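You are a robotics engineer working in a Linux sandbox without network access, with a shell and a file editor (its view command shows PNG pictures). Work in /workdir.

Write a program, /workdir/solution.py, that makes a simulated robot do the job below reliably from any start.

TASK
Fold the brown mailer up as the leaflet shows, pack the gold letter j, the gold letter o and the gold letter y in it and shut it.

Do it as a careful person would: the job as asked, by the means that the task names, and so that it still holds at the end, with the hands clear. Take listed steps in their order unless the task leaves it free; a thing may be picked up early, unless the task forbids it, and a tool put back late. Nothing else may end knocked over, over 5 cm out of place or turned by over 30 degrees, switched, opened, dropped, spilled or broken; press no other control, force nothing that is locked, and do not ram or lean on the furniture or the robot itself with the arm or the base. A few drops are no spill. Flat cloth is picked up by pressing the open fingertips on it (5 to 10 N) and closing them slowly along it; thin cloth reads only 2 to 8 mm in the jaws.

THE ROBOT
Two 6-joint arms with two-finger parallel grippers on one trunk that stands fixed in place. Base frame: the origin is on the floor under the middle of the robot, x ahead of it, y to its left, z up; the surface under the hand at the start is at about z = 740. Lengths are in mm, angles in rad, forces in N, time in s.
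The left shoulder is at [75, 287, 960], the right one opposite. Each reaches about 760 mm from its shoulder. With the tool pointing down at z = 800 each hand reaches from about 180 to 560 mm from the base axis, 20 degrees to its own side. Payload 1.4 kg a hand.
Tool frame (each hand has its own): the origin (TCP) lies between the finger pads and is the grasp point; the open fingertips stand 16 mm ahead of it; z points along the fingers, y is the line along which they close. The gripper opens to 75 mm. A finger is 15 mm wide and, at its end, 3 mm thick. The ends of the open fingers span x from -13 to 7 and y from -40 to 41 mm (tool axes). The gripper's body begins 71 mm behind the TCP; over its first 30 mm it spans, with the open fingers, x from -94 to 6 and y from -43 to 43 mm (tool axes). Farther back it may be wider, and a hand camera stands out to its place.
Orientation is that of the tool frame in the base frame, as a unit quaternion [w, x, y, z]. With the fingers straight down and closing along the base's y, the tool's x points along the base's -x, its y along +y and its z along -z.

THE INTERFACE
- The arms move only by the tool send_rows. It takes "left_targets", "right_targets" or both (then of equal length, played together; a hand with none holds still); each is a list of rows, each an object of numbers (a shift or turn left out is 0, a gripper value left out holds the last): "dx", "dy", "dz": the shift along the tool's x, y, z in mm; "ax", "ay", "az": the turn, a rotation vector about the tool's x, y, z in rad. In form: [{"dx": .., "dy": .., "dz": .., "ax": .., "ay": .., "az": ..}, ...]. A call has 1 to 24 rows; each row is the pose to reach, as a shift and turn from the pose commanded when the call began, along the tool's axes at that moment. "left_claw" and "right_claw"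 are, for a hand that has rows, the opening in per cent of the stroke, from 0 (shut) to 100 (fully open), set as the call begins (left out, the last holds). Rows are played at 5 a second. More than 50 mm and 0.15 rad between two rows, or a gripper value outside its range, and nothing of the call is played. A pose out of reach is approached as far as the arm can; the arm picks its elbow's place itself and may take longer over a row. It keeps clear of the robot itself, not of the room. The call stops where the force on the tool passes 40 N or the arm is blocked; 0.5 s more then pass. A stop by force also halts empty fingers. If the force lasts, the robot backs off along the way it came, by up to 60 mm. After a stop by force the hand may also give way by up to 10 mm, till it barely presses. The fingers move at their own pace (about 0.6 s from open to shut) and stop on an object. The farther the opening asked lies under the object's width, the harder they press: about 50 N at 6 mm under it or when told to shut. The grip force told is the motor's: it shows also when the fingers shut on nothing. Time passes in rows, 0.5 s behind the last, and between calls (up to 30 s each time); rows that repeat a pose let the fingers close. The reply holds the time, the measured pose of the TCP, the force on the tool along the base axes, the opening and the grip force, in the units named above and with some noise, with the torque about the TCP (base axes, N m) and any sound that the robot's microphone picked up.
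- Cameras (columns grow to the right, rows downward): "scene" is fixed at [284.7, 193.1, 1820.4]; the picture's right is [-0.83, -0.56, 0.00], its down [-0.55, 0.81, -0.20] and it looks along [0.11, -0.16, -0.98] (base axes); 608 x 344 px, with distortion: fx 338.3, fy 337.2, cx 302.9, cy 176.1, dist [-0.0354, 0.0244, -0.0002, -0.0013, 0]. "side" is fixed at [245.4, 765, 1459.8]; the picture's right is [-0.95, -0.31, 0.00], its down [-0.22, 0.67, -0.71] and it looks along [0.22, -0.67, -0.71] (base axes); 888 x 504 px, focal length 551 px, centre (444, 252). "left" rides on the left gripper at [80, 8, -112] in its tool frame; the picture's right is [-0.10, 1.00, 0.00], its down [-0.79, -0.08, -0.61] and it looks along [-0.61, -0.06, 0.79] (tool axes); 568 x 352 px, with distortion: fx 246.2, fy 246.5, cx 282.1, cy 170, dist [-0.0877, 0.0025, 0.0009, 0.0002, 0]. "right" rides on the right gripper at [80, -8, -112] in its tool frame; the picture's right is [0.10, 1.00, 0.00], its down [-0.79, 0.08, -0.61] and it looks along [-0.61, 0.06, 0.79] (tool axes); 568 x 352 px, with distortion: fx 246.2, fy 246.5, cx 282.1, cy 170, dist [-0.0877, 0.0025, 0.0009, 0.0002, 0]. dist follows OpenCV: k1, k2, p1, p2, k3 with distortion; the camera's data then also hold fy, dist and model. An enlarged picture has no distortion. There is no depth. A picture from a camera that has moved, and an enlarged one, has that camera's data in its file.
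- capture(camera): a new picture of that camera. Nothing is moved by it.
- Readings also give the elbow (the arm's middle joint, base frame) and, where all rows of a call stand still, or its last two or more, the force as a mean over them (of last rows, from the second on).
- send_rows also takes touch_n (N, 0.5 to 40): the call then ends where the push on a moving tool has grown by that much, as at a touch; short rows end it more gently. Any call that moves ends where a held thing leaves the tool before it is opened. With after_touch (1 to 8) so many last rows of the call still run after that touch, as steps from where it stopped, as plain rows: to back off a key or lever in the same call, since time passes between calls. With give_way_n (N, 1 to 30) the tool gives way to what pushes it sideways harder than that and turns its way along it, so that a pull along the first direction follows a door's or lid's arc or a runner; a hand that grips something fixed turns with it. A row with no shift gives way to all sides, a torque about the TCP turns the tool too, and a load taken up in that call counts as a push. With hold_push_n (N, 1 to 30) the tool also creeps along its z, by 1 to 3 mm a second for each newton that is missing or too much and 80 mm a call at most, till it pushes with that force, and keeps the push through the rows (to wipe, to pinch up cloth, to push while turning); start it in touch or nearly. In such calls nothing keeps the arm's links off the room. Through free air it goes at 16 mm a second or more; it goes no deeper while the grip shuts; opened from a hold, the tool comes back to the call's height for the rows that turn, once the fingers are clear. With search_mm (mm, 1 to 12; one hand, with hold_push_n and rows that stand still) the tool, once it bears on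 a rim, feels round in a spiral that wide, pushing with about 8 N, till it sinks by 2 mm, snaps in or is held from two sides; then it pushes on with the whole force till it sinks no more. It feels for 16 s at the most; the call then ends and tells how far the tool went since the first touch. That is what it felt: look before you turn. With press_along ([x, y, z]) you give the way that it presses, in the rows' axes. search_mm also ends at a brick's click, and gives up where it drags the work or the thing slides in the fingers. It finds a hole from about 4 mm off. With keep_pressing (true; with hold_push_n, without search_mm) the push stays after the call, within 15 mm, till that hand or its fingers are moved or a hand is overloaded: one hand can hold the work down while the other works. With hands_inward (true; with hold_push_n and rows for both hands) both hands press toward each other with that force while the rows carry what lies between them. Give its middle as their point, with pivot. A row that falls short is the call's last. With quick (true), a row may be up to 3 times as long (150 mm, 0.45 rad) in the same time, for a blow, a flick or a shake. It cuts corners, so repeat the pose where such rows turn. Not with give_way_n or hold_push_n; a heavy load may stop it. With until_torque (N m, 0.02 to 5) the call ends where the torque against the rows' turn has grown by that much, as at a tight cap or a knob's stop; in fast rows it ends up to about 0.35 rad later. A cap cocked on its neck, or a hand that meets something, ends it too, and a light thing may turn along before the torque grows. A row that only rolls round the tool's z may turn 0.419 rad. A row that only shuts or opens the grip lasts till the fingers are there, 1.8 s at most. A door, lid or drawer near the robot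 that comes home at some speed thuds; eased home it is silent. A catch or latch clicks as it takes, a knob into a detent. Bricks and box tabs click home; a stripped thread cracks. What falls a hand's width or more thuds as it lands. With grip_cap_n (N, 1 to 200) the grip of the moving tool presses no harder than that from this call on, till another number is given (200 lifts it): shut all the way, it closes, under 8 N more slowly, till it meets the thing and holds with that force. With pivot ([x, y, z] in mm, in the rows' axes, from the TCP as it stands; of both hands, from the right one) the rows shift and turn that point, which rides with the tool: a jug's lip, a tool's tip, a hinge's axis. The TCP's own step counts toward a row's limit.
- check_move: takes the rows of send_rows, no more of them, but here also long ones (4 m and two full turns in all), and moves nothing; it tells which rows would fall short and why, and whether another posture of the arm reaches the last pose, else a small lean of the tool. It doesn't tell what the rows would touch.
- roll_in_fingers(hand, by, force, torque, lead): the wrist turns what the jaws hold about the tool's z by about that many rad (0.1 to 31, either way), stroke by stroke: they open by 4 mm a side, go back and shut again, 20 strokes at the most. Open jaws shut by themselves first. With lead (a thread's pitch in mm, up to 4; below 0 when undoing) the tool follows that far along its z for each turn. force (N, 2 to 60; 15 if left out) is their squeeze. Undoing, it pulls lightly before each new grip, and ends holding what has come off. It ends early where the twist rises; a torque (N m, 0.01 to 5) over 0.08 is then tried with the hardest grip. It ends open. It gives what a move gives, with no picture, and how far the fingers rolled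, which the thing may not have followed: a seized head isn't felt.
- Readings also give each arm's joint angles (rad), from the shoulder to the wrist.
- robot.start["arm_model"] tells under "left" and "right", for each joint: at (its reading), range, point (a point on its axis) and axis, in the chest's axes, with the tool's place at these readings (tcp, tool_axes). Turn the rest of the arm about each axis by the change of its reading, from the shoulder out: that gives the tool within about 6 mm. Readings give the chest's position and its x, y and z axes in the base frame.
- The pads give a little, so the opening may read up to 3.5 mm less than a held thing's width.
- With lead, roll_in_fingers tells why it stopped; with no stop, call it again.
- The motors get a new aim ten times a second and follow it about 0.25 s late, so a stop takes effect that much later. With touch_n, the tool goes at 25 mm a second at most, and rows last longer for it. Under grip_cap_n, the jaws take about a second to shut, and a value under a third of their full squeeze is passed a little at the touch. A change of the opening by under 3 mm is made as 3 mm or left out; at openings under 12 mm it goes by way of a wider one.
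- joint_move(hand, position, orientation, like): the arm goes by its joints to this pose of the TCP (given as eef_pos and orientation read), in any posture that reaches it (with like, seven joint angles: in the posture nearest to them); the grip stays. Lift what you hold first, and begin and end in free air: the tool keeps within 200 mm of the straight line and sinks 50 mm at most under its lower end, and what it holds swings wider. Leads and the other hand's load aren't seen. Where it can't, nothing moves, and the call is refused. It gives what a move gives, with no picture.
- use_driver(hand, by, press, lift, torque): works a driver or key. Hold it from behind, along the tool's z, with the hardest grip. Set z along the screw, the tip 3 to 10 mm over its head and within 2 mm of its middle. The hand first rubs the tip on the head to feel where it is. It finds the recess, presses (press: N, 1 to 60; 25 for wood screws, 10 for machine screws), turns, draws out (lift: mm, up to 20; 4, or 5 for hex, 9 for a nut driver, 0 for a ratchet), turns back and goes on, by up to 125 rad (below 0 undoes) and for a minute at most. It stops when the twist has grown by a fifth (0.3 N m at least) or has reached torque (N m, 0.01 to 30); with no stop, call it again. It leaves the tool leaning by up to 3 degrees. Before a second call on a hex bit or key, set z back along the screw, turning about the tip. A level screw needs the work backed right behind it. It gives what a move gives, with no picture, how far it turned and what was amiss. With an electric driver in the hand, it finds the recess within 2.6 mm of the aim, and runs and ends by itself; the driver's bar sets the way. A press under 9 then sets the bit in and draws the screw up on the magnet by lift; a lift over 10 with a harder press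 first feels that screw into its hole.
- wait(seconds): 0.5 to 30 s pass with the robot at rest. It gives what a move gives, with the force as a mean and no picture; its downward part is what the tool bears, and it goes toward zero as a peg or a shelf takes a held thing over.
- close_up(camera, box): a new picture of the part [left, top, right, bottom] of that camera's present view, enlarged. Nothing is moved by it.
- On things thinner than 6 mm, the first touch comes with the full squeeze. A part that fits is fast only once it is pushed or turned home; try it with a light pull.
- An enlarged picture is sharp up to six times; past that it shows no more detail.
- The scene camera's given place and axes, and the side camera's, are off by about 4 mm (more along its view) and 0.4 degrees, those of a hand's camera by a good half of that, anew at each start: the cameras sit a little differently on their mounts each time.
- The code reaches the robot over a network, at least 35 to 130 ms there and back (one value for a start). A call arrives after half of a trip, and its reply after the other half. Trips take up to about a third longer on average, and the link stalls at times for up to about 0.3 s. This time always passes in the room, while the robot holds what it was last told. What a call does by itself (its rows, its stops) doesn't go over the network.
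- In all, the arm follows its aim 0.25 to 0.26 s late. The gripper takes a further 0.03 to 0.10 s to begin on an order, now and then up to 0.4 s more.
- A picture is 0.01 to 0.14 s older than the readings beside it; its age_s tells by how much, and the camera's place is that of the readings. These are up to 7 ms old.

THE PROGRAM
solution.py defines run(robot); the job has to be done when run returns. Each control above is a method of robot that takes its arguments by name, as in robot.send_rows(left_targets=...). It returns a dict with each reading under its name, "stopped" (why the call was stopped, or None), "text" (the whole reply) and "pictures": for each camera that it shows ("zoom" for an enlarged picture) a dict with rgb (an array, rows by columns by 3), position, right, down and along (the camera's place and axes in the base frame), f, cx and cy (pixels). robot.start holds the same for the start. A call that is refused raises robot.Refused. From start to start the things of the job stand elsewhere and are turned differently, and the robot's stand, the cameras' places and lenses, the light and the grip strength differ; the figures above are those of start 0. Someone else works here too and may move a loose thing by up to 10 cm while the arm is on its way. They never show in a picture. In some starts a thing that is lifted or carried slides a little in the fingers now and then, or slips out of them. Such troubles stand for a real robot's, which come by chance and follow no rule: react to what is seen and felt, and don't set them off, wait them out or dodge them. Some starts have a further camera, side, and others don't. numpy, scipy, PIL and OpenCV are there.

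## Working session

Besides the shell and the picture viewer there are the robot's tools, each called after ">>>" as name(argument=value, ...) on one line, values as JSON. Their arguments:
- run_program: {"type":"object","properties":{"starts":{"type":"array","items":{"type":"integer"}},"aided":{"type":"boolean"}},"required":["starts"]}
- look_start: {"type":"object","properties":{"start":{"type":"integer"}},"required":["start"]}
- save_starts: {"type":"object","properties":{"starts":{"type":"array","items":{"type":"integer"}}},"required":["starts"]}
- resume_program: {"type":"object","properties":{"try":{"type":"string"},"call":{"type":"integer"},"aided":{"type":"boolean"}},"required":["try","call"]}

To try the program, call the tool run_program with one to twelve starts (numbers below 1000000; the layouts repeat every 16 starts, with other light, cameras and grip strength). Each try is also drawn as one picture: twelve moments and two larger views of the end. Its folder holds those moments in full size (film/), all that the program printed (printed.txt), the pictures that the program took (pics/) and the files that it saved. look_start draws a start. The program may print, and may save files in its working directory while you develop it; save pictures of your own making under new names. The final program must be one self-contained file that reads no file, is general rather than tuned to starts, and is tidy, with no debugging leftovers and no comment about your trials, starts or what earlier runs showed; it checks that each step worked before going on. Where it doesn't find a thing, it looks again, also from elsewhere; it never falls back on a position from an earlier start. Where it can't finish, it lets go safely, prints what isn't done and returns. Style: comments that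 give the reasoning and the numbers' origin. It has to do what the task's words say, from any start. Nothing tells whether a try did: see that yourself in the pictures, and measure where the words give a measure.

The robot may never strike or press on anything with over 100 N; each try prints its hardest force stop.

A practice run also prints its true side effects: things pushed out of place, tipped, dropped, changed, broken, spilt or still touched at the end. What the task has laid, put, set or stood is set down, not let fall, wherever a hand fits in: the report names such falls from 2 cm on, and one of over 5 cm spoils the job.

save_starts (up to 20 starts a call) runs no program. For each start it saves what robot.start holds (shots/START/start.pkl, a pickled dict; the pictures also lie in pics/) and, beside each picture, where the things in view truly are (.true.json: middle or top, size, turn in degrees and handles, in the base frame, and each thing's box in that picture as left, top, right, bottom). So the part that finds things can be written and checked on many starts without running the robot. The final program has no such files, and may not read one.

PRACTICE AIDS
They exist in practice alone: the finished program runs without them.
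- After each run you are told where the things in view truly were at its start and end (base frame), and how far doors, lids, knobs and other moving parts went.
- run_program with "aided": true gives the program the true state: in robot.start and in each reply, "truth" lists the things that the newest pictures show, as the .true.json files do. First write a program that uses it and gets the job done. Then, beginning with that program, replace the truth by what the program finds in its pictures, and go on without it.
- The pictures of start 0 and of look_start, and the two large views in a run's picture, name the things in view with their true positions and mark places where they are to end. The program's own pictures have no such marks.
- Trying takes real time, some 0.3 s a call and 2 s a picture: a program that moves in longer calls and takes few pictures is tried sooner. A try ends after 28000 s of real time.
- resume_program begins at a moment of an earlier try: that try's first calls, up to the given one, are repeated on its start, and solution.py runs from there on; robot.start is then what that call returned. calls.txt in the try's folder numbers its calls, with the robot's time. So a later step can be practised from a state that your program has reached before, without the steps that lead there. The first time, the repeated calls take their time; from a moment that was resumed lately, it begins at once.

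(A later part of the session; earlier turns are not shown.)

```bash
cd /workdir/dev; cat k1_geom.py k2_model.py
```

```text
import contextlib
import itertools
import re

import numpy as np
import cv2
from scipy.ndimage import map_coordinates
from scipy.optimize import least_squares
from scipy.spatial import cKDTree
from scipy.spatial.transform import Rotation

TABLE = 740.0          # height of the table top
DEG = np.pi / 180


# --------------------------------------------------------------------------
# Poses are 4 x 4 matrices, in mm.
# --------------------------------------------------------------------------

def rot(vector):
    angle = float(np.linalg.norm(vector))
    if angle < 1e-12:
        return np.eye(3)
    x, y, z = np.asarray(vector, float) / angle
    k = np.array([[0, -z, y], [z, 0, -x], [-y, x, 0]])
    return np.eye(3) + np.sin(angle) * k + (1 - np.cos(angle)) * k @ k


def rx(a):
    return np.array([[1, 0, 0], [0, np.cos(a), -np.sin(a)], [0, np.sin(a), np.cos(a)]])


def ry(a):
    return np.array([[np.cos(a), 0, np.sin(a)], [0, 1, 0], [-np.sin(a), 0, np.cos(a)]])


def rz(a):
    return np.array([[np.cos(a), -np.sin(a), 0], [np.sin(a), np.cos(a), 0], [0, 0, 1]])


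def rotvec(matrix):
    return Rotation.from_matrix(matrix).as_rotvec()


def unit(vector):
    vector = np.asarray(vector, float)
    return vector / np.linalg.norm(vector)


def pose(position=(0, 0, 0), matrix=None):
    result = np.eye(4)
    result[:3, 3] = position
    if matrix is not None:
        result[:3, :3] = matrix
    return result


def inv(t):
    return pose(-t[:3, :3].T @ t[:3, 3], t[:3, :3].T)


def apply(t, points):
    return np.asarray(points, float) @ t[:3, :3].T + t[:3, 3]


def twist(x):
    return pose(x[:3], rot(x[3:]))


def untwist(t):
    return np.r_[t[:3, 3], rotvec(t[:3, :3])]


def shifted(t, offset):
    return pose(offset) @ t


def between(a, b, share):
    turn = rotvec(a[:3, :3].T @ b[:3, :3])
    return pose(a[:3, 3] + share * (b[:3, 3] - a[:3, 3]), a[:3, :3] @ rot(share * turn))


def gap(a, b, radius=100):
    """How far two poses are apart, at most, for a point within radius of their origin."""
    step = untwist(inv(a) @ b)
    return np.linalg.norm(step[:3]) + radius * np.linalg.norm(step[3:])


def hinge(point, axis, angle):
    matrix = rot(np.asarray(axis, float) * angle)
    return pose(np.asarray(point, float) - matrix @ point, matrix)


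def from_quaternion(q):
    return Rotation.from_quat([q[1], q[2], q[3], q[0]]).as_matrix()


def to_quaternion(matrix):
    x, y, z, w = Rotation.from_matrix(matrix).as_quat()
    return [float(w), float(x), float(y), float(z)]


# --------------------------------------------------------------------------
# The arm.  Lengths and ranges are those of robot.start["arm_model"].
# Joints: swing, shoulder, elbow, wrist pitch, wrist yaw, roll, with the signs
# made alike for both arms.  side is +1 for the left and -1 for the right.
# --------------------------------------------------------------------------

UPPER_ARM, FOREARM, FOREARM_KINK, WRIST_LINK = 264.0, 252.2, 0.2402, 74.0
WRIST_TO_TCP = np.array([44.0, 0.0, 166.4])
JOINT_LOW = np.array([-2.5, -1.53, 0.24, -1.535, -1.535, -2.059])
JOINT_HIGH = np.array([2.5, 2.05, 3.05, 1.535, 1.535, 2.059])


def arm_root(side):
    return np.array([60.0, 300.0 * side, 960.0])


def arm_points(side, q):
    """Shoulder, elbow, wrist pitch joint, wrist centre, and the tool's pose."""
    swing = rz(q[0])
    angles = (q[1], q[1] + q[2] - FOREARM_KINK, q[1] + q[2] + q[3])
    points = [arm_root(side) + 20 * swing[:, 0]]
    for length, angle in zip((UPPER_ARM, FOREARM, WRIST_LINK), angles):
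        points.append(points[-1] + length * (swing @ [np.sin(angle), 0, np.cos(angle)]))
    matrix = swing @ ry(angles[2]) @ rx(q[4]) @ rz(q[5])
    return points, pose(points[-1] + matrix @ WRIST_TO_TCP, matrix)


def forward(side, q):
    return arm_points(side, q)[1]


def inverse(side, tool):
    """Joint angles for a tool pose, and how far (rad) they are inside their ranges."""
    wrist = tool[:3, 3] - tool[:3, :3] @ WRIST_TO_TCP - arm_root(side)
    swing = np.arctan2(wrist[1], wrist[0])
    local = rz(-swing) @ tool[:3, :3]
    pitch = np.arctan2(local[0, 2], local[2, 2]) % (2 * np.pi)
    yaw = -np.arcsin(np.clip(local[1, 2], -1, 1))
    roll = np.arctan2(local[1, 0], local[1, 1])
    out = np.hypot(wrist[0], wrist[1]) - 20 - WRIST_LINK * np.sin(pitch)
    up = wrist[2] - WRIST_LINK * np.cos(pitch)
    span = np.hypot(out, up)
    bend = np.arccos(np.clip((span ** 2 - UPPER_ARM ** 2 - FOREARM ** 2) / (2 * UPPER_ARM * FOREARM), -1, 1))
    shoulder = np.arctan2(out, up) - np.arctan2(FOREARM * np.sin(bend), UPPER_ARM + FOREARM * np.cos(bend))
    elbow = bend + FOREARM_KINK
    q = np.array([swing, shoulder, elbow, pitch - shoulder - elbow, yaw, roll])
    stretch = (UPPER_ARM + FOREARM - span) / 150
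    return q, min((q - JOINT_LOW).min(), (JOINT_HIGH - q).min(), stretch)


def read_joints(reply, hand, side):
    q = reply[hand + "_joint angles"]
    return np.array([-side * q[0], q[1], q[3], q[4], -side * (q[5] - np.pi / 2), -side * q[6]])
from k1_geom import *  # DEV

# --------------------------------------------------------------------------
# The mailer.  Its frame has the origin on the table under the middle of the
# floor, u toward the lid, v to the left.  The figures were measured on
# enlarged pictures of the flat blank; the creases lie in the card's mid-plane.
# --------------------------------------------------------------------------

CARD = 3.0
WALL_U, WALL_HEIGHT = 61.5, 74.5          # creases of the front and back wall
EAR_V, EAR_END = 95.0, 152.3
SIDE_V, RIM_V, INNER_V, SIDE_END = 98.3, 173.3, 180.1, 252.5
LID_U, TUCK_U, TUCK_END = 136.0, 256.0, 324.7
WING_V, WING_END = 86.0, 152.0


def mirrored(half):
    return half + [(u, -v) for u, v in reversed(half)]


def make_panels():
    """name: (parent, a point of the crease, its axis, corners when flat)."""
    panels = {
        "floor": (None, None, None, mirrored([(-WALL_U, SIDE_V), (WALL_U, SIDE_V)])),
        "front": ("floor", (-WALL_U, 0), (0, 1),
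                  mirrored([(-127.3, 5), (-131, 8.7), (-LID_U, 10), (-LID_U, EAR_V), (-WALL_U, EAR_V)])),
        "back": ("floor", (WALL_U, 0), (0, -1), mirrored([(WALL_U, EAR_V), (LID_U, EAR_V)])),
        "lid": ("back", (LID_U, 0), (0, -1), mirrored([(LID_U, WING_V), (TUCK_U, WING_V)])),
        "tuck": ("lid", (TUCK_U, 0), (0, -1),
                 mirrored([(TUCK_U, 82), (304.7, 82), (312.4, 80.5), (318.8, 76.1), (323.2, 69.7), (TUCK_END, 62)])),
    }
    ear = [(134, EAR_V), (132, 127.7), (118, EAR_END), (68.3, EAR_END), (64.3, 148.3), (64.3, EAR_V)]
    wing = [(139, WING_V), (142, 103), (150, 118), (160, 129.5), (170, 139), (189, WING_END), (225.7, WING_END),
            (249.4, WING_V)]
    inner = [(58.3, INNER_V), (55.7, SIDE_END), (44, SIDE_END), (42.5, 255.7), (22, 255.7), (20.5, SIDE_END)]
    for s in (1, -1):
        for name, parent, crease, corners in (
                ("front ear", "front", EAR_V, [(-u, v) for u, v in ear]),
                ("back ear", "back", EAR_V, ear),
                ("wing", "lid", WING_V, wing),
                ("outer", "floor", SIDE_V, [(-62.5, SIDE_V), (-62.5, RIM_V), (62.5, RIM_V), (62.5, SIDE_V)]),
                ("rim", ("outer", s), RIM_V, [(-58.5, RIM_V), (-58.3, INNER_V), (58.3, INNER_V), (58.5, RIM_V)]),
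                ("inner", ("rim", s), INNER_V,
                 inner + [(-u, v) for u, v in reversed(inner)])):
            panels[name, s] = (parent, (0, s * crease), (s, 0), [(u, s * v) for u, v in corners])
    return panels


PANELS = make_panels()


def panel_poses(angles):
    """Where each panel has gone from its flat place, for crease angles in degrees."""
    poses = {"floor": np.eye(4)}
    for name, (parent, point, axis, _) in PANELS.items():
        if parent is not None:
            poses[name] = poses[parent] @ hinge(np.array([*point, CARD / 2]), (*axis, 0), angles.get(name, 0) * DEG)
    return poses


def card_clearance(points, angles):
    """Least distance of points to the panels that are off the table, each taken as a rectangle."""
    least = np.inf
    for name, place in panel_poses(angles).items():
        if not np.allclose(place, np.eye(4)):
            corners, local = np.array(PANELS[name][3]), apply(inv(place), points)
            beyond = np.maximum([*corners.min(0), 0] - local, local - [*corners.max(0), CARD])
            least = min(least, np.linalg.norm(np.maximum(beyond, 0), axis=1).min())
    return least


def panel_edge(corners):
    """Points every 5 mm round a panel, and the edge's direction there (zero within 3 mm of a corner)."""
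    corners = np.c_[corners, np.zeros(len(corners))]
    points, directions = [], []
    for a, b in zip(corners, np.roll(corners, -1, 0)):
        length = np.linalg.norm(b - a)
        steps = np.linspace(3, length - 3, int(length / 5)) if length > 10 else []
        points += [a] + [a + s * unit(b - a) for s in steps]
        directions += [np.zeros(3)] + [unit(b - a)] * len(steps)
    return np.array(points), np.array(directions)


EDGES = {name: panel_edge(panel[3]) for name, panel in PANELS.items()}


def edge_points(box, angles):
    """For each panel, the points of its edge on its lower and on its upper face."""
    return [apply(box @ place, EDGES[name][0] + [[[0, 0, 0]], [[0, 0, CARD]]])
            for name, place in panel_poses(angles).items()]


def edge_directions(box, angles):
    return np.concatenate([EDGES[name][1] @ (box @ place)[:3, :3].T for name, place in panel_poses(angles).items()])


def station(x, y, degrees):
    return pose([x, y, TABLE], rz(degrees * DEG))


def heading_of(place):
    return np.degrees(np.arctan2(place[1, 0], place[0, 0]))
```

```bash
cd /workdir/dev; cat k3_vision.py k4_arm.py
```

```text
from k2_model import *  # DEV

# --------------------------------------------------------------------------
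# Pictures.  Colours are told by the logarithm of red over blue, which shadows
# do not change: 0 on the grey table, about 0.45 on card, over 1 on gold.
# --------------------------------------------------------------------------


def camera_pose(picture):
    left, _, right = np.linalg.svd(np.array([picture["right"], picture["down"], picture["along"]], float).T)
    return pose(picture["position"], left @ right)


def sample(layer, at, outside=0.0):
    return map_coordinates(layer, np.moveaxis(at, -1, 0)[::-1], order=1, cval=outside, output=float)


class Photo:
    def __init__(self, picture, camera):
        self.picture, self.camera = picture, camera
        red, green, blue = np.moveaxis(picture["rgb"].astype(np.float32) + 8, 2, 0)
        hue, leaf = np.log(red / blue), np.log(green / np.sqrt(red * blue))
        # The cameras' colour casts are smaller than the card's hue, so the table can be told and made grey.
        table = (green > 60) & (np.abs(hue - 0.05) < 0.25) & (np.abs(leaf) < 0.15)
        cast = np.median(hue[table]) if table.sum() > 500 else 0.05
        self.brown, self.grey = red - blue * np.exp(cast), (red + green + blue) / 3
        hue, leaf = cv2.blur(hue - cast, (2, 2)), cv2.blur(leaf, (2, 2))
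        self.card = np.clip((hue - 0.12) / 0.16, 0, 1)
        self.gold = np.clip((hue - 0.7) / 0.25, 0, 1) * np.clip((leaf - 0.1) / 0.1, 0, 1)
        self.clear = np.ones(red.shape, np.uint8)      # 0 where the robot is in the way

    def pixels(self, points):
        seen, lens = apply(inv(self.camera), points), self.picture
        x, y = np.moveaxis(seen[..., :2] / np.maximum(seen[..., 2:], 10), -1, 0)
        if lens.get("dist") is not None:
            k1, k2, p1, p2, k3 = lens["dist"]
            r2 = np.minimum(x * x + y * y, 2.8)        # the lens model folds back far outside the picture
            k = 1 + k1 * r2 + k2 * r2 ** 2 + k3 * r2 ** 3
            x, y = x * k + 2 * p1 * x * y + p2 * (r2 + 2 * x * x), y * k + p1 * (r2 + 2 * y * y) + 2 * p2 * x * y
        return np.stack([lens["cx"] + lens["f"] * x, lens["cy"] + lens.get("fy", lens["f"]) * y], -1)

    def hide(self, points):
        cv2.fillConvexPoly(self.clear, cv2.convexHull(self.pixels(points).astype(np.int32)), 0)

    def shape(self, box, angles):
        """The mailer's silhouette."""
        mask = np.zeros_like(self.clear)
        for faces in edge_points(box, angles):
            for face in self.pixels(faces):
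                cv2.fillPoly(mask, [np.round(face * 8).astype(np.int32)], 1, shift=3)
        return mask

    def evidence(self):
        """Above zero where there is card, below where there is none, zero where that cannot be seen."""
        return (2 * self.card - 1) * self.clear


def level_grid(centre, half, step):
    """Points of a level square; columns run along x, rows along y."""
    ticks = np.arange(-round(half / step), round(half / step) + 1) * step
    return centre + np.stack(np.broadcast_arrays(ticks[None], ticks[:, None], 0), -1)


def search_mailer(photo, box, angles, radius, turns):
    """The place within radius of box, turned by one of turns (degrees), where the silhouette best covers card.
    Both are laid out on the table's plane in cells of 4 mm."""
    seen = sample(photo.evidence(), photo.pixels(level_grid(box[:3, 3], 400 + radius, 4))).astype(np.float32)
    eye, best = photo.camera[:3, 3], (-np.inf, box)
    for turn in turns:
        trial = box @ pose(matrix=rz(turn * DEG))
        shape = np.zeros((201, 201), np.float32)
        for faces in edge_points(trial, angles):
            cast = eye + (faces[1] - eye) * (eye[2] - TABLE) / (eye[2] - faces[1][:, 2:])
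            cv2.fillPoly(shape, [np.round((cast - trial[:3, 3])[:, :2] / 4 + 100).astype(np.int32)], 1)
        # Card in a border of 20 mm counts against a place, or any brown furniture would fit.
        scores = cv2.matchTemplate(seen, 2 * shape - cv2.dilate(shape, np.ones((11, 11))), cv2.TM_CCORR)
        _, score, _, cell = cv2.minMaxLoc(scores)
        if score > best[0]:
            best = score, shifted(trial, [*(np.array(cell) - len(scores) // 2) * 4, 0])
    return best[1]


def rim_of(photo, box, angles):
    """The edge points that lie on the silhouette in plain view: face, number, pixel and outward direction."""
    points, directions = np.concatenate(edge_points(box, angles), 1), edge_directions(box, angles)
    at = photo.pixels(points)
    along = photo.pixels(points[0] + directions) - at[0]
    length = np.linalg.norm(along, axis=1)
    numbers = np.tile(np.flatnonzero(length > 0.35 * length[length > 0].mean()), 2)      # not seen end on
    across = along[numbers][:, ::-1] * [1, -1] / length[numbers, None] * np.repeat([1, -1], len(numbers) // 2)[:, None]
    faces = ((at[:, numbers] * across).sum(2)).argmax(0)
    at, shape = at[faces, numbers], photo.shape(box, angles)
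    keep = np.all([sample(shape, at + k * across) < 0.3 for k in (2, 4.5, 7)]
                  + [sample(photo.clear, at + k * across) > 0.9 for k in (-6, 6)], 0)
    return faces[keep], numbers[keep], at[keep], across[keep]


def find_edges(photo, at, across, reach):
    """Seek the step from card to table within reach pixels across each rim point.  Gives its offset, or nan.
    The wider the search, the broader a band of card it asks for, to pass over other things' brown edges."""
    band = max(8, reach)       # in half pixels
    steps = np.arange(-2 * reach - band, 2 * reach + band + 1) / 2
    lines = at[:, None] + across[:, None] * steps[:, None]
    brown, grey, clear = (np.mean([sample(layer, lines + k * across[:, None, ::-1] * [1, -1]) for k in (-1, 0, 1)], 0)
                          for layer in (photo.brown, photo.grey, photo.clear))
    hue = np.where(clear > 0.9, np.clip(brown / (grey + 1), 0, 0.45), np.nan)
    windows = np.lib.stride_tricks.sliding_window_view(hue, 2 * band + 1, axis=1)
    drop = np.nan_to_num(windows[..., 1:band - 2].mean(2) - windows[..., band + 3:-1].mean(2))
    best = np.argmax(drop - 0.002 * np.abs(steps[band:-band]), 1)
    rows, near = np.arange(len(at))[:, None], best[:, None] + band + np.arange(-8, 9)
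    weight = np.maximum(-np.diff(brown[rows, near]), 0) ** 2 + 1e-9
    offset = (weight * (steps[near[:, 1:]] - 0.25)).sum(1) / weight.sum(1)
    return np.where(drop[rows[:, 0], best] > 0.18, offset, np.nan)


ON_TABLE = np.array([40, 40, 0.1, 1e-4, 1e-4, 0.3])      # how far the mailer's pose may be off: mm and rad
IN_SCENE = np.array([40, 40, 6, 0.007, 0.007, 0.3])      # with the stated errors of the scene camera
IN_HAND = np.array([50, 50, 50, 0.3, 0.3, 0.3])


class Fit:
    """The mailer's pose and crease angles that fit a photo's edges.  Of so many rim points, a share is met."""

    def __init__(self, photo, box, angles, spread, play=None, reaches=(14, 7, 4, 3)):
        play = play or {}      # by how many degrees some panels may be off their angles
        scale = np.r_[spread, list(play.values())]

        def state(x):
            moved = x * scale
            return box @ twist(moved[:6]), {**angles, **{n: angles.get(n, 0) + a for n, a in zip(play, moved[6:])}}

        x = np.zeros(len(scale))
        for reach in reaches:
            faces, numbers, at, across = rim_of(photo, *state(x))
            offset = find_edges(photo, at, across, reach)
            good = np.isfinite(offset)
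            found = (at * across).sum(1) + offset

            def misfit(x):
                points = np.concatenate(edge_points(*state(x)), 1)[faces[good], numbers[good]]
                off = ((photo.pixels(points) * across[good]).sum(1) - found[good]) / max(reach / 6, 0.6)
                return np.r_[np.sign(off) * np.sqrt(np.log1p(off ** 2)), x]      # stray edges count little

            fit = least_squares(misfit, x, max_nfev=8, ftol=1e-3, x_scale="jac")
            x = fit.x
        self.box, self.angles = state(x)
        self.points = len(at)
        self.share = (np.abs(fit.fun[:-len(x)]) < 1.4).sum() / max(self.points, 30)
        self.information = (fit.jac.T @ fit.jac / np.outer(scale, scale))[:6, :6]


def panel_angle(photo, box, angles, name, trials):
    """The one of trials at which the panel explains most card; where nothing tells, the nearest to angles."""
    evidence = photo.evidence()
    return max(trials, key=lambda angle: (evidence * photo.shape(box, {**angles, name: angle})).sum()
               - 0.5 * abs(angle - angles.get(name, 0)))
from k3_vision import *  # DEV

# --------------------------------------------------------------------------
# Where a hand truly is.  The motors' readings are off by an offset in each
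# joint, a shift and tilt of the arm's root and some sag under the hand's
# weight; the camera also sits a little off on its mount.
# --------------------------------------------------------------------------

#                      joint offsets (rad)                    root (mm, rad)       sag (rad / N m)
ERROR_MEAN = np.r_[0, 0, 0, 0, 0, 0, 0, 0, 0, 0, -0.015, 0.006, 0.011, 0.010, np.zeros(6)]
ERROR_SPREAD = np.r_[0.012, 0.012, 0.03, 0.06, 0.03, 0.04, 15, 5, 4, 0.008, 0.008, 0.005, 0.005, 0.005,
                     2.5, 2.5, 2.5, 0.004, 0.004, 0.004]


def sag_torques(side, q):
    """Gravity's torque (N m) on elbow, wrist pitch and wrist yaw, from rough link masses."""
    points, tool = arm_points(side, q)
    pitch_axis = rz(q[0])[:, 1]
    yaw_axis = rz(q[0]) @ ry(q[1] + q[2] + q[3])[:, 0]
    masses = [((points[1] + points[2]) / 2, 0.85), ((points[2] + points[3]) / 2, 0.46),
              (apply(tool, [-44, 0, -131]), 0.35), (apply(tool, [-40, 0, -95]), 0.55)]
    return np.array([sum(-9.81e-3 * kg * (axis[0] * (at - joint)[1] - axis[1] * (at - joint)[0])
                         for at, kg in masses[k:])
                     for k, (axis, joint) in enumerate(zip((pitch_axis, pitch_axis, yaw_axis), points[1:]))])


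def true_tool(side, errors, read):
    q = inverse(side, read)[0]
    bent = q + errors[:6]
    bent[2:5] += errors[11:14] * sag_torques(side, q)
    root = pose(arm_root(side))
    return root @ twist(np.r_[errors[6:11], 0]) @ inv(root) @ forward(side, bent) @ inv(forward(side, q)) @ read


STIFFNESS = np.array([85.0, 85.0, 80.0, 12.0, 12.0, 11.0])      # N m / rad, from give against felt force


def pressed(side, tool, force, point):
    """The pose to command so that the soft arm, held at tool, pushes with force (N) at point."""
    q = inverse(side, tool)[0]
    here = forward(side, q)
    local = apply(inv(here), point)
    torques = np.array([(apply(forward(side, q + 1e-5 * step), local) - point) @ force / 1e-2 for step in np.eye(6)])
    give = torques / STIFFNESS
    lead = untwist(inv(here) @ forward(side, q + give))
    # An arm that is about 100 mm or 0.3 rad short of its command counts as blocked: at long reach press less.
    give /= max(1, np.linalg.norm(lead[:3]) / 88, np.linalg.norm(lead[3:]) / 0.26)
    return forward(side, q + give) @ inv(here) @ tool


class Arm:
    def __init__(self, hand, start):
        self.hand, self.side = hand, 1 if hand == "left" else -1
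        self.errors = ERROR_MEAN.copy()
        self.sightings = []
        self.adrift = True                 # whether the commanded pose is known only roughly
        self.take(start)
        self.command = self.read.copy()
        self.mount = inv(self.read) @ camera_pose(start["pictures"][hand])

    def take(self, reply):
        self.read = pose(reply[self.hand + "_eef_pos"], from_quaternion(reply[self.hand + "_orientation"]))
        self.force = np.array(reply[self.hand + "_wrist_force"], float)
        self.width = reply[self.hand + "_width"]

    @property
    def tool(self):
        return true_tool(self.side, self.errors, self.read)

    @property
    def aim(self):
        return true_tool(self.side, self.errors, self.command)

    def reading_for(self, tool):
        read = tool
        for _ in range(4):
            read = twist(untwist(tool @ inv(true_tool(self.side, self.errors, read)) @ read))
        return read

    def margin(self, tool):
        """Room to the nearest limit: of a joint in rad, or of the beam in units of 150 mm."""
        read = self.reading_for(tool)
        return min(inverse(self.side, read)[1], beam_clearance(self.side, read) / 150)

    def swing_path(self, here, there):
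        """Poses after here up to there, evenly spaced in the joints, so that none is out of range."""
        start, end = (inverse(self.side, self.reading_for(tool))[0] for tool in (here, there))
        shares = np.linspace(0, 1, int(np.abs(end - start).max() / 0.25) + 2)[1:-1]
        return [true_tool(self.side, self.errors, forward(self.side, start + k * (end - start))) for k in shares] + [there]

    def camera(self, picture, errors=None):
        """True pose of the hand's camera when it took the picture."""
        errors = self.errors if errors is None else errors
        return true_tool(self.side, errors, camera_pose(picture) @ inv(self.mount)) @ self.mount @ twist(errors[14:])

    def add_sighting(self, photo, box, fit):
        """Refit the errors to all views of the mailer so far.  It lies at box; the photo shows it as in fit."""
        scatter = np.diag([0.55, 0.55, 0.45, 0.0015, 0.0015, 0.0015]) ** 2      # play in the joints
        weight = np.linalg.cholesky(np.linalg.inv(np.linalg.inv(fit.information) + scatter)).T
        self.sightings.append((photo.picture, box, inv(fit.box) @ photo.camera, weight))

        def misfit(x):
            errors = ERROR_MEAN + x * ERROR_SPREAD
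            return np.concatenate([x] + [weight @ untwist(seen @ inv(self.camera(picture, errors)) @ box)
                                         for picture, box, seen, weight in self.sightings])

        found = least_squares(misfit, (self.errors - ERROR_MEAN) / ERROR_SPREAD, loss="soft_l1", f_scale=2.5,
                              max_nfev=6)
        self.errors = ERROR_MEAN + found.x * ERROR_SPREAD


FINGERTIP = 16.0                       # ahead of the TCP
DOWN = np.diag([-1.0, 1.0, -1.0])      # fingers down, closing along y, camera toward the robot


def attitude(heading, lean=0.0, bank=0.0):
    """Tool axes from degrees: the heading of the fingers' slanted edge, the fingertips' lean
    toward that heading, and their lean to the left of it."""
    return rz(heading * DEG) @ rx(bank * DEG) @ ry(-lean * DEG) @ DOWN


def tip_at(point, axes, x=0.0, y=0.0):
    """The tool's pose that puts the fingertips' point (x, y in tool axes) at a place."""
    return pose(np.asarray(point, float) - axes @ [x, y, FINGERTIP], axes)


def hand_points(opening):
    """Points on the hand's edges (tool axes): fingers, slide, motor, and the camera on its stick."""
    points = []
    for z in np.arange(FINGERTIP, -69, -8.4):
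        thick = max(3 + 0.152 * (FINGERTIP - z), 6.5 - 0.44 * (z + 7))
        slanted = max(-6 - 1.24 * (FINGERTIP - z), -94)
        points += [[x, s * (opening / 2 + y), z] for x in (slanted, slanted / 2, 7) for y in (0, thick) for s in (1, -1)]
    points += [[x, y, -76] for x in (-94, -44, 6) for y in (-45, 0, 45)]
    points += [[-44 + 32 * np.cos(a), 32 * np.sin(a), z] for a in np.arange(8) * np.pi / 4 for z in (-110, -160, -210)]
    points += [[x, y, z] for x in (20, 36, 53, 70, 86, 102) for y in (-20, 20) for z in (-105, -135)]
    return np.array(points)


def arm_parts(side, read, tool, opening):
    """Sets of points whose hulls cover the links, the fingers with their slide, the motor, and the camera."""
    ball = np.array([unit(v) for v in itertools.product((-1, 0, 1), repeat=3) if any(v)])
    joints = arm_points(side, inverse(side, read)[0])[0]
    hand = hand_points(opening)
    groups = (hand[:, 2] > -80, (hand[:, 2] < -70) & (hand[:, 0] < 10), hand[:, 0] > 10)
    return ([np.r_[a + 58 * ball, b + 58 * ball] for a, b in zip(joints, joints[1:] + [apply(tool, [-44, 0, -215])])]
            + [(apply(tool, hand[group])[:, None] + 10 * ball).reshape(-1, 3) for group in groups])


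def beam_clearance(side, tool):
    """Distance that the robot's own check leaves between the hand and the beam that carries the arms."""
    balls = np.array([[85, 18 * side, -150, 53], [-6, -45, -49, 57], [-6, 45, -49, 57], [-55, 13 * side, -59, 113]])
    at = apply(tool, balls[:, :3])
    return (np.hypot(np.maximum(at[:, 0] - 130, 0), np.maximum(np.abs(at[:, 2] - 825) - 25, 0)) - balls[:, 3]).min()


def wrist_clearance(one, other):
    """Distance to spare before the robot's own check stops the two wrists, 135 mm apart."""
    axis = [[-46, 0, z] for z in (-160, -178, -195)]
    return np.linalg.norm(apply(one, axis)[:, None] - apply(other, axis), axis=2).min() - 135


class Unfinished(Exception):
    """A step did not work and cannot be made good."""


class Setback(Exception):
    """A step went wrong, but may be tried again."""


def expect(condition, trouble):
    if not condition:
        raise Setback(trouble)


def spaced(poses, speed):
    """Rows after the first pose, five a second, at speed (mm/s; 1 rad counts as 160 mm) and within a row's limits."""
    rows = []
    for last, goal in zip(poses, poses[1:]):
        step = untwist(inv(last) @ goal)
        count = int(np.ceil(max(1, np.linalg.norm(step[:3]) / min(speed / 5, 47),
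                                np.linalg.norm(step[3:]) / min(speed / 800, 0.14))))
        rows += [between(last, goal, (k + 1) / count) for k in range(count)]
    return rows


class Hands:
    """Moves both arms through true poses; keeps the commanded poses that rows count from."""

    def __init__(self, robot):
        self.robot = robot
        self.left, self.right = Arm("left", robot.start), Arm("right", robot.start)
        self.clicks = 0

    def other(self, arm):
        return self.right if arm is self.left else self.left

    def take(self, reply):
        self.left.take(reply)
        self.right.take(reply)
        self.reply = reply  # DEV
        self.clicks += str(reply.get("heard", "")).count("click")
        if reply["stopped"]:
            self.left.command, self.right.command = self.left.read, self.right.read
        return reply

    def jump(self, arm, tool):
        """By the joints.  Afterwards the commanded pose is known exactly, whatever it was before."""
        read = arm.reading_for(tool)
        try:
            reply = self.robot.joint_move(hand=arm.hand, position=read[:3, 3].tolist(),
                                          orientation=to_quaternion(read[:3, :3]))
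        except self.robot.Refused as refusal:
            raise Setback(f"the {arm.hand} arm cannot get there: {refusal}") from refusal
        arm.command, arm.adrift = read, False
        self.take(reply)

    def play(self, arm, rows, **options):
        """One call.  Gives the number of rows that are done with."""
        steps = [untwist(inv(arm.command) @ row).tolist() for row in rows]
        options[arm.hand + "_targets"] = [dict(zip(("dx", "dy", "dz", "ax", "ay", "az"), step)) for step in steps]
        poses, arm.command = [arm.command] + rows, rows[-1]
        reply = self.take(self.robot.send_rows(**options))
        if reply["stopped"]:
            # Card often slips from fingers that only guide it; a grip that matters is checked by its width.
            if "left the tool" not in reply["stopped"]:
                raise Setback(reply["stopped"])
            return int(re.search(r"stopped in row (\d+)", reply["text"]).group(1)) - 1
        short = re.search(r"row (\d+): [^;]*; short by ([\d.]+) mm and ([\d.]+) rad", reply["text"])
        if not short:
            return len(rows)
        # A row that falls short ends the call, somewhere on the way to that row.
        row, missing = int(short[1]), float(short[2]) + 100 * float(short[3])
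        arm.command = between(poses[row], poses[row - 1], min(missing / (gap(poses[row], poses[row - 1]) + 1e-6), 1))
        arm.adrift = True
        if missing > 22:
            raise Setback(f"a pose was out of the {arm.hand} arm's reach")
        return row

    def move(self, arm, tools, speed, jaws=None, rest=0, **options):
        """Through true poses at speed (mm/s), with the jaws' opening in mm and so many still rows at the end."""
        rows = [arm.reading_for(tool) for tool in spaced([arm.aim] + tools + tools[-1:] * rest, speed)]
        if jaws is not None:
            options[arm.hand + "_claw"] = float(np.clip(jaws / 0.75, 0, 100))
        other = self.other(arm)
        while rows:
            push = other.command
            rows[:1] = spaced([arm.command, rows[0]], np.inf)
            rows = rows[self.play(arm, rows[:24], **options):]
            # A stop slackens both arms: the other one takes up its push again.
            if other.command is not push and gap(push, other.read, 0) > 10:
                self.play(other, spaced([other.command, push], 150))
```

```bash
cd /workdir/dev; cat k6_work.py k7_look.py
```

```text
from k5_letters import *  # DEV

U, V = np.array([1.0, 0, 0]), np.array([0, 1.0, 0])


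def up(tool, height):
    return shifted(tool, [0, 0, height])


def crease_turn(name, degrees):
    """The motion that turns a panel about its crease, with its parent lying flat."""
    _, point, axis, _ = PANELS[name]
    return hinge(np.array([*point, CARD / 2]), (*axis, 0), degrees * DEG)


def lid_places(lid, tuck):
    """Poses of the lid and the tuck on the folded box."""
    places = panel_poses({"back": 90, "lid": lid, "tuck": tuck})
    return places["lid"], places["tuck"]


def parking_place(arm):
    return pose([170, 540 * arm.side, 1000], attitude(50 * arm.side))


class Moving:
    """Motions of the hands, given in the mailer's frame."""

    def __init__(self, robot):
        self.robot, self.hands = robot, Hands(robot)
        self.left, self.right = self.hands.left, self.hands.right
        self.box = station(400, 50, 0)     # the middle of the table, till the mailer has been found
        self.angles = {}                   # of the creases that have been folded, in degrees
        self.note = lambda *a, **k: None  # DEV

    def go(self, arm, tools, speed=100.0, jaws=None, **options):
        tools = tools if isinstance(tools, list) else [tools]
        self.hands.move(arm, [self.box @ tool for tool in tools], speed, jaws, **options)

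    def where(self, arm):
        return inv(self.box) @ arm.tool

    def bearing(self, arm, tool, newtons, point=None, sideways=(0, 0, 0)):
        """The pose to command so that the hand stays at tool and bears down with that force."""
        tool = self.box @ tool
        point = apply(tool, [0, 0, FINGERTIP]) if point is None else apply(self.box, point)
        return inv(self.box) @ pressed(arm.side, tool, newtons * self.box[:3, :3] @ (np.array([0, 0, -1]) + sideways), point)

    def clearance(self, arm, tool, opening, load):
        """Distance from the hand at tool to the raised panels and to the other hand."""
        other = self.hands.other(arm)
        points = apply(tool, np.r_[hand_points(opening), load])
        to_hand = cKDTree(apply(self.where(other), hand_points(other.width))).query(points)[0].min() - 6
        return min(card_clearance(points, self.angles), to_hand, points[:, 2].min(),
                   wrist_clearance(tool, self.where(other)) + 10)

    def travel(self, arm, tool, jaws=None, load=np.zeros((0, 3)), speed=220):
        """Through free air, by the first of some ways round that keeps the hand 15 mm off everything,
        or, near the ends, no closer than it is there.  The jaws shut on leaving, or open on arrival."""
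        start = inv(self.box) @ arm.aim
        ends = [(end[:3, 3], self.clearance(arm, end, arm.width, load) - 3) for end in (start, tool)]

        def spare(place):
            wanted = min(15, *(room + 0.15 * np.linalg.norm(place[:3, 3] - at) for at, room in ends))
            return self.clearance(arm, place, arm.width, load) - wanted

        detours = [(0, 0, 0), (0, 0, 40), (0, 80, 0), (0, 0, 90), (0, 100, 50), (-60, 0, 50), (0, 190, 0), (-60, 130, 60),
                   (0, 0, 150), (0, 190, 90), (-60, 260, 40)]
        offsets = [np.multiply(detour, [1, arm.side, 1]) for detour in detours]
        ways = []
        for i, k in sorted(itertools.product(range(len(offsets)), repeat=2), key=sum):
            stops = [self.box @ t for t in (start, shifted(start, offsets[i]), shifted(tool, offsets[k]), tool)]
            if min(arm.margin(stop) for stop in stops[1:3]) < min(0.03, arm.margin(stops[0]), arm.margin(stops[3])):
                continue
            path = stops[:2] + arm.swing_path(*stops[1:3]) + stops[3:]
            ways.append((min(spare(inv(self.box) @ between(a, b, share)) for a, b in zip(path, path[1:])
                             for share in np.linspace(0, 1, int(np.linalg.norm(a[:3, 3] - b[:3, 3]) / 14) + 2)[1:]), path))
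            if ways[-1][0] >= 0:
                break
        room, path = max(ways, key=lambda way: way[0])
        self.note("travel", room=room, a=ends[0][1], b=ends[1][1], tried=len(ways))  # DEV
        shutting = jaws is not None and jaws < arm.width
        self.hands.move(arm, path[1:], speed, **({"jaws": jaws, "grip_cap_n": 200} if shutting else {}))
        if arm.adrift:
            self.hands.jump(arm, path[-1])
        if jaws is not None and not shutting:
            self.go(arm, tool, jaws=jaws, grip_cap_n=200)

    def park(self, *arms):
        """Beside the table, where the scene camera sees past the arm."""
        for arm in arms:
            if gap(arm.aim, parking_place(arm)) > 40:
                self.travel(arm, inv(self.box) @ parking_place(arm))

    def lift_off(self, arm, height=90):
        """Straight up.  Where that is beyond the wrist's travel, the fingers lean away from the shoulder."""
        here = self.where(arm)
        goal, axis = up(here, height), unit(np.cross(here[:3, 3] - apply(inv(self.box), arm_root(arm.side)), [0, 0, 1]))

        def plan(lean):
            return [hinge(goal[:3, 3], axis, lean * DEG) @ goal]

        self.go(arm, [up(here, 4)] + plan(self.choose(arm, (0, 6, 12, 18, 26, 34), plan, 0.03)), 150)

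    def retreat(self):
        """Ease every push, let go, and rise over the flaps, which may spring up to 160 mm, before going aside."""
        for arm in (self.left, self.right):
            if gap(arm.aim, parking_place(arm)) > 40:
                with contextlib.suppress(Setback):
                    self.go(arm, self.where(arm), 60)
                    self.go(arm, self.where(arm), jaws=arm.width + 20 * (arm.width > 1), grip_cap_n=200, rest=2)
                    self.lift_off(arm, max(200 - self.where(arm)[2, 3], 50))
        for arm in (self.left, self.right):
            try:
                self.park(arm)
            except Setback:
                self.hands.jump(arm, parking_place(arm))

    def choose(self, arm, choices, plan, enough=0.15):
        """The first choice whose poses all leave the arm some room, or else the one that leaves most."""
        other = self.hands.other(arm).aim
        best = (-np.inf, None)
        for choice in choices:
            room = min(min(arm.margin(self.box @ tool), wrist_clearance(self.box @ tool, other) / 150)
                       for tool in plan(choice))
            best = max(best, (room, choice), key=lambda entry: entry[0])
            if room > enough:
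                break
        return best[1]
from k6_work import *  # DEV

BOARD = TABLE + 9      # top of the board that the letters lie on


class Looking(Moving):
    """Keeps track of the mailer with the scene camera, and uses the hands' cameras from nearby."""

    def __init__(self, robot):
        super().__init__(robot)
        self.scene_error = np.eye(4)       # from the scene camera's stated pose to its fitted one
        self.locked = set()                # panels that the tabs hold at right angles

    def scene_photo(self, points=None):
        """The whole scene, or the part with these points enlarged."""
        if points is None:
            picture = self.robot.capture(camera="scene")["pictures"]["scene"]
        else:
            whole = self.robot.start["pictures"]["scene"]
            at, size = Photo(whole, self.scene_error @ camera_pose(whole)).pixels(points), np.array(whole["rgb"].shape[1::-1])
            box = np.r_[np.clip(at.min(0) - 14, 0, size - 28), np.clip(at.max(0) + 14, 28, size)]
            picture = self.robot.close_up(camera="scene", box=box.tolist())["pictures"]["zoom"]
        photo = Photo(picture, self.scene_error @ camera_pose(picture))
        for arm in (self.left, self.right):
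            for part in arm_parts(arm.side, arm.read, arm.tool, arm.width):
                photo.hide(part)
        return photo

    def hand_photo(self, arm):
        self.hands.take(self.robot.wait(seconds=0.5))      # pictures are up to 0.14 s older than their pose
        picture = self.robot.capture(camera=arm.hand)["pictures"][arm.hand]
        photo, hand = Photo(picture, arm.camera(picture)), hand_points(arm.width)
        photo.hide(apply(arm.tool, hand[hand[:, 2] > -80]))
        return photo

    def overviews(self):
        """Photos of the table with the arms parked: the scene camera's, and if need be each hand's from above."""
        self.park(self.left, self.right)
        yield self.scene_photo()
        for arm in (self.right, self.left):
            self.travel(arm, inv(self.box) @ pose([300, 200 * arm.side, 1010], attitude(0, 14)), jaws=75)
            photo = self.hand_photo(arm)
            self.park(arm)
            yield photo

    def fit_mailer(self, box, names=(), spread=ON_TABLE):
        """Fit to a close-up of the place box.  The named panels may be at any angle."""
        angles = dict(self.angles)
        states = (angles, {**angles, **dict.fromkeys(names, 0)})
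        photo = self.scene_photo(np.concatenate([faces[0] for state in states for faces in edge_points(box, state)]))

        def fit(box):
            play = dict.fromkeys(("lid", "tuck", ("wing", 1), ("wing", -1)), 3) if angles.get("back", 0) > 45 else {}
            return Fit(photo, box, angles, spread, {**play, **{name: 1.2 if name in self.locked else 6 for name in angles}})

        if names:
            box = fit(box).box
            for name in names + names[:-1]:
                angles[name] = panel_angle(photo, box, angles, name, range(0, 105, 4))
        return fit(box)

    def find_mailer(self, names=(), spread=ON_TABLE, turns=range(-44, 45, 4)):
        for photo in self.overviews():
            fit = self.fit_mailer(search_mailer(photo, self.box, self.angles, 300, turns), names, spread)
            if fit.share > 0.7:
                return fit
        raise Unfinished("the mailer cannot be made out")

    def settle(self, fit):
        """Take the fitted place as the mailer's.  Gives how far that is from where it was thought to be."""
        before, self.box = self.box, station(*fit.box[:2, 3], heading_of(fit.box))
        self.note("look", fit=fit, before=before)  # DEV
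        return gap(before, self.box)

    def look(self, *names):
        """Follow the mailer, and the named panels, with the hands where they are.
        A good fit meets over nine tenths of the rim."""
        fit = self.fit_mailer(self.box, names)
        if fit.share < 0.75:
            elsewhere = search_mailer(self.scene_photo(), self.box, self.angles, 130, range(-44, 45, 4))
            fit = max(fit, self.fit_mailer(elsewhere, names), key=lambda fit: fit.share)
        if fit.share < 0.55:
            raise Setback("the mailer does not look as it should")
        self.angles.update({name: fit.angles[name] for name in names})
        return self.settle(fit)

    def survey(self, *names):
        """With the arms out of the way, measure the angles of the named panels."""
        self.park(self.right, self.left)
        fit = self.fit_mailer(self.box, names)
        if fit.share < 0.75:
            fit = self.find_mailer(names)
        self.settle(fit)
        self.angles.update({name: fit.angles[name] for name in names})
        self.note("survey", *names)  # DEV

    def approach(self, arm, tool, jaws=None):
        """To a pose near the mailer, which may have been shifted meanwhile."""
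        self.travel(arm, tool, jaws)
        shift = self.look()
        if shift > 30:
            raise Setback("the mailer has been moved")
        if shift > 4:
            self.go(arm, tool)

    def calibration_views(self, arm):
        """Seven poses that show much of the blank from 265 mm, and differ as widely as can be in the joints."""
        photo = self.hand_photo(arm)
        edges = np.concatenate([faces[1] for faces in edge_points(self.box, {})])
        views = []
        for heading, lean, bank, u, v in itertools.product((-70, -45, -20, 5, 25), (-15, 0, 15, 30), (-15, 0, 15),
                                                           (0, 50, 100), (-50, 30, 110, 190)):
            axes = attitude(heading * arm.side, lean, bank * arm.side)
            eye = apply(self.box, [u, v * arm.side, 0]) - 265 * axes @ [-0.35, 0, 0.94]
            tool = pose(eye - axes @ arm.mount[:3, 3], axes)
            # Nearer to the robot than x = 200, the beam that carries the arms hides the blank's front.
            if eye[0] > 200 and tool[2, 3] > TABLE + 85 and arm.margin(tool) > 0.15:
                photo.camera = tool @ arm.mount
                views.append((sample(photo.clear, photo.pixels(edges)).sum(), inverse(arm.side, tool)[0], tool))
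        views = sorted(views, key=lambda view: -view[0])[:max(len(views) // 2, 12)]
        chosen = views[:1]
        while 0 < len(chosen) < 7:
            chosen.append(max(views, key=lambda view: min(np.linalg.norm(view[1] - other[1]) for other in chosen)))
        return [view[2] for view in chosen]

    def calibrate(self, arm):
        """Fit the arm's errors to its camera's views of the flat blank.  Gives whether that worked."""
        arm.sightings = []
        for tool in self.calibration_views(arm):
            with contextlib.suppress(Setback):      # a view from short of the pose serves as well
                self.travel(arm, inv(self.box) @ tool)
            photo = self.hand_photo(arm)
            fit = max((Fit(photo, guess, {}, IN_HAND, reaches=(25, 15, 8, 4, 3))
                       for guess in (self.box, search_mailer(photo, self.box, {}, 60, range(-12, 13, 3)))),
                      key=lambda fit: fit.share)
            self.note("sighting", fit=fit, arm=arm)  # DEV
            if fit.share * fit.points > 55 and fit.share > 0.8:
                arm.add_sighting(photo, self.box, fit)
        before = self.box
        self.survey()
        return len(arm.sightings) >= 5 and gap(before, self.box) < 3

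    def find_letters(self, names):
        """The letters outside the mailer; looks from elsewhere till all of names are among them."""
        grid = level_grid(np.array([450, -50, BOARD + 12]), 480, 3)
        in_box = (np.abs(apply(inv(self.box), grid)[..., :2]) < [WALL_U + 5, SIDE_V + 5]).all(2)
        on_table = ~in_box & (np.abs(grid[..., 0] - 450) < 330)
        for by_hand, photo in enumerate(self.overviews()):
            gold = (sample(photo.gold, photo.pixels(grid)) > 0.5) & on_table
            _, labels, stats, _ = cv2.connectedComponentsWithStats(cv2.dilate(gold.astype(np.uint8), np.ones((3, 3))))
            areas = stats[:, cv2.CC_STAT_AREA] * 9      # a letter with its margin covers 1500 to 3000 square mm
            spots = [np.r_[grid[labels == k].mean(0)[:2], BOARD] for k in np.argsort(np.abs(areas - 2200))[:5]
                     if 700 < areas[k] < 9000]
            found = read_letters([(photo if by_hand else self.scene_photo(level_grid(spot, 45, 45).reshape(-1, 3)), spot)
                                  for spot in spots], 40, 0.7)
            self.note("letters", found=found)  # DEV
            if all(name in found for name in names):
                break
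        return found

    def see_letter(self, arm, letter):
        """Its place by the hand's camera, which leaves out most of the arm's errors.  It lies on the board,
        unless its size is clearly that of a letter on the table."""
        photo = self.hand_photo(arm)
        on_board, on_table = (search_letter(photo, Letter(letter.name, letter.line, up(letter.place, z - letter.place[2, 3])), 24, 24)
                              for z in (BOARD, TABLE))
        self.note("seen", found={"b": on_board, "t": on_table}, arm=arm)  # DEV
        return on_table if on_table.score > on_board.score + 0.03 else on_board

    def look_inside(self):
        """The letters on the mailer's floor, seen from over the left wall."""
        self.park(self.right)
        self.approach(self.left, pose([-12, -10, 178], attitude(-90, -10)), jaws=75)
        photo = self.hand_photo(self.left)
        found = read_letters([(photo, apply(self.box, [0, v, CARD])) for v in (-50, 0, 50)], 36, 0.55)
        self.note("inside", found=found)  # DEV
        self.park(self.left)
        return found

    def lid_angle(self):
        """From above a lid that stands ajar looks shut; from low beside the mailer it shows against the table."""
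        self.travel(self.left, pose([-10, 190, 112], attitude(-90, 32)), jaws=75)
        photo = self.hand_photo(self.left)
        self.park(self.left)
        angle = panel_angle(photo, self.box, self.angles, "lid", range(40, 93, 2))
        fit = Fit(photo, self.box, {**self.angles, "lid": angle}, np.r_[[2] * 3, [0.005] * 3], {"lid": 6})
        self.note("lid angle %.0f %.0f %.2f %d" % (angle, fit.angles["lid"], fit.share, fit.points), "lid", "tuck")  # DEV
        return fit.angles["lid"]
```

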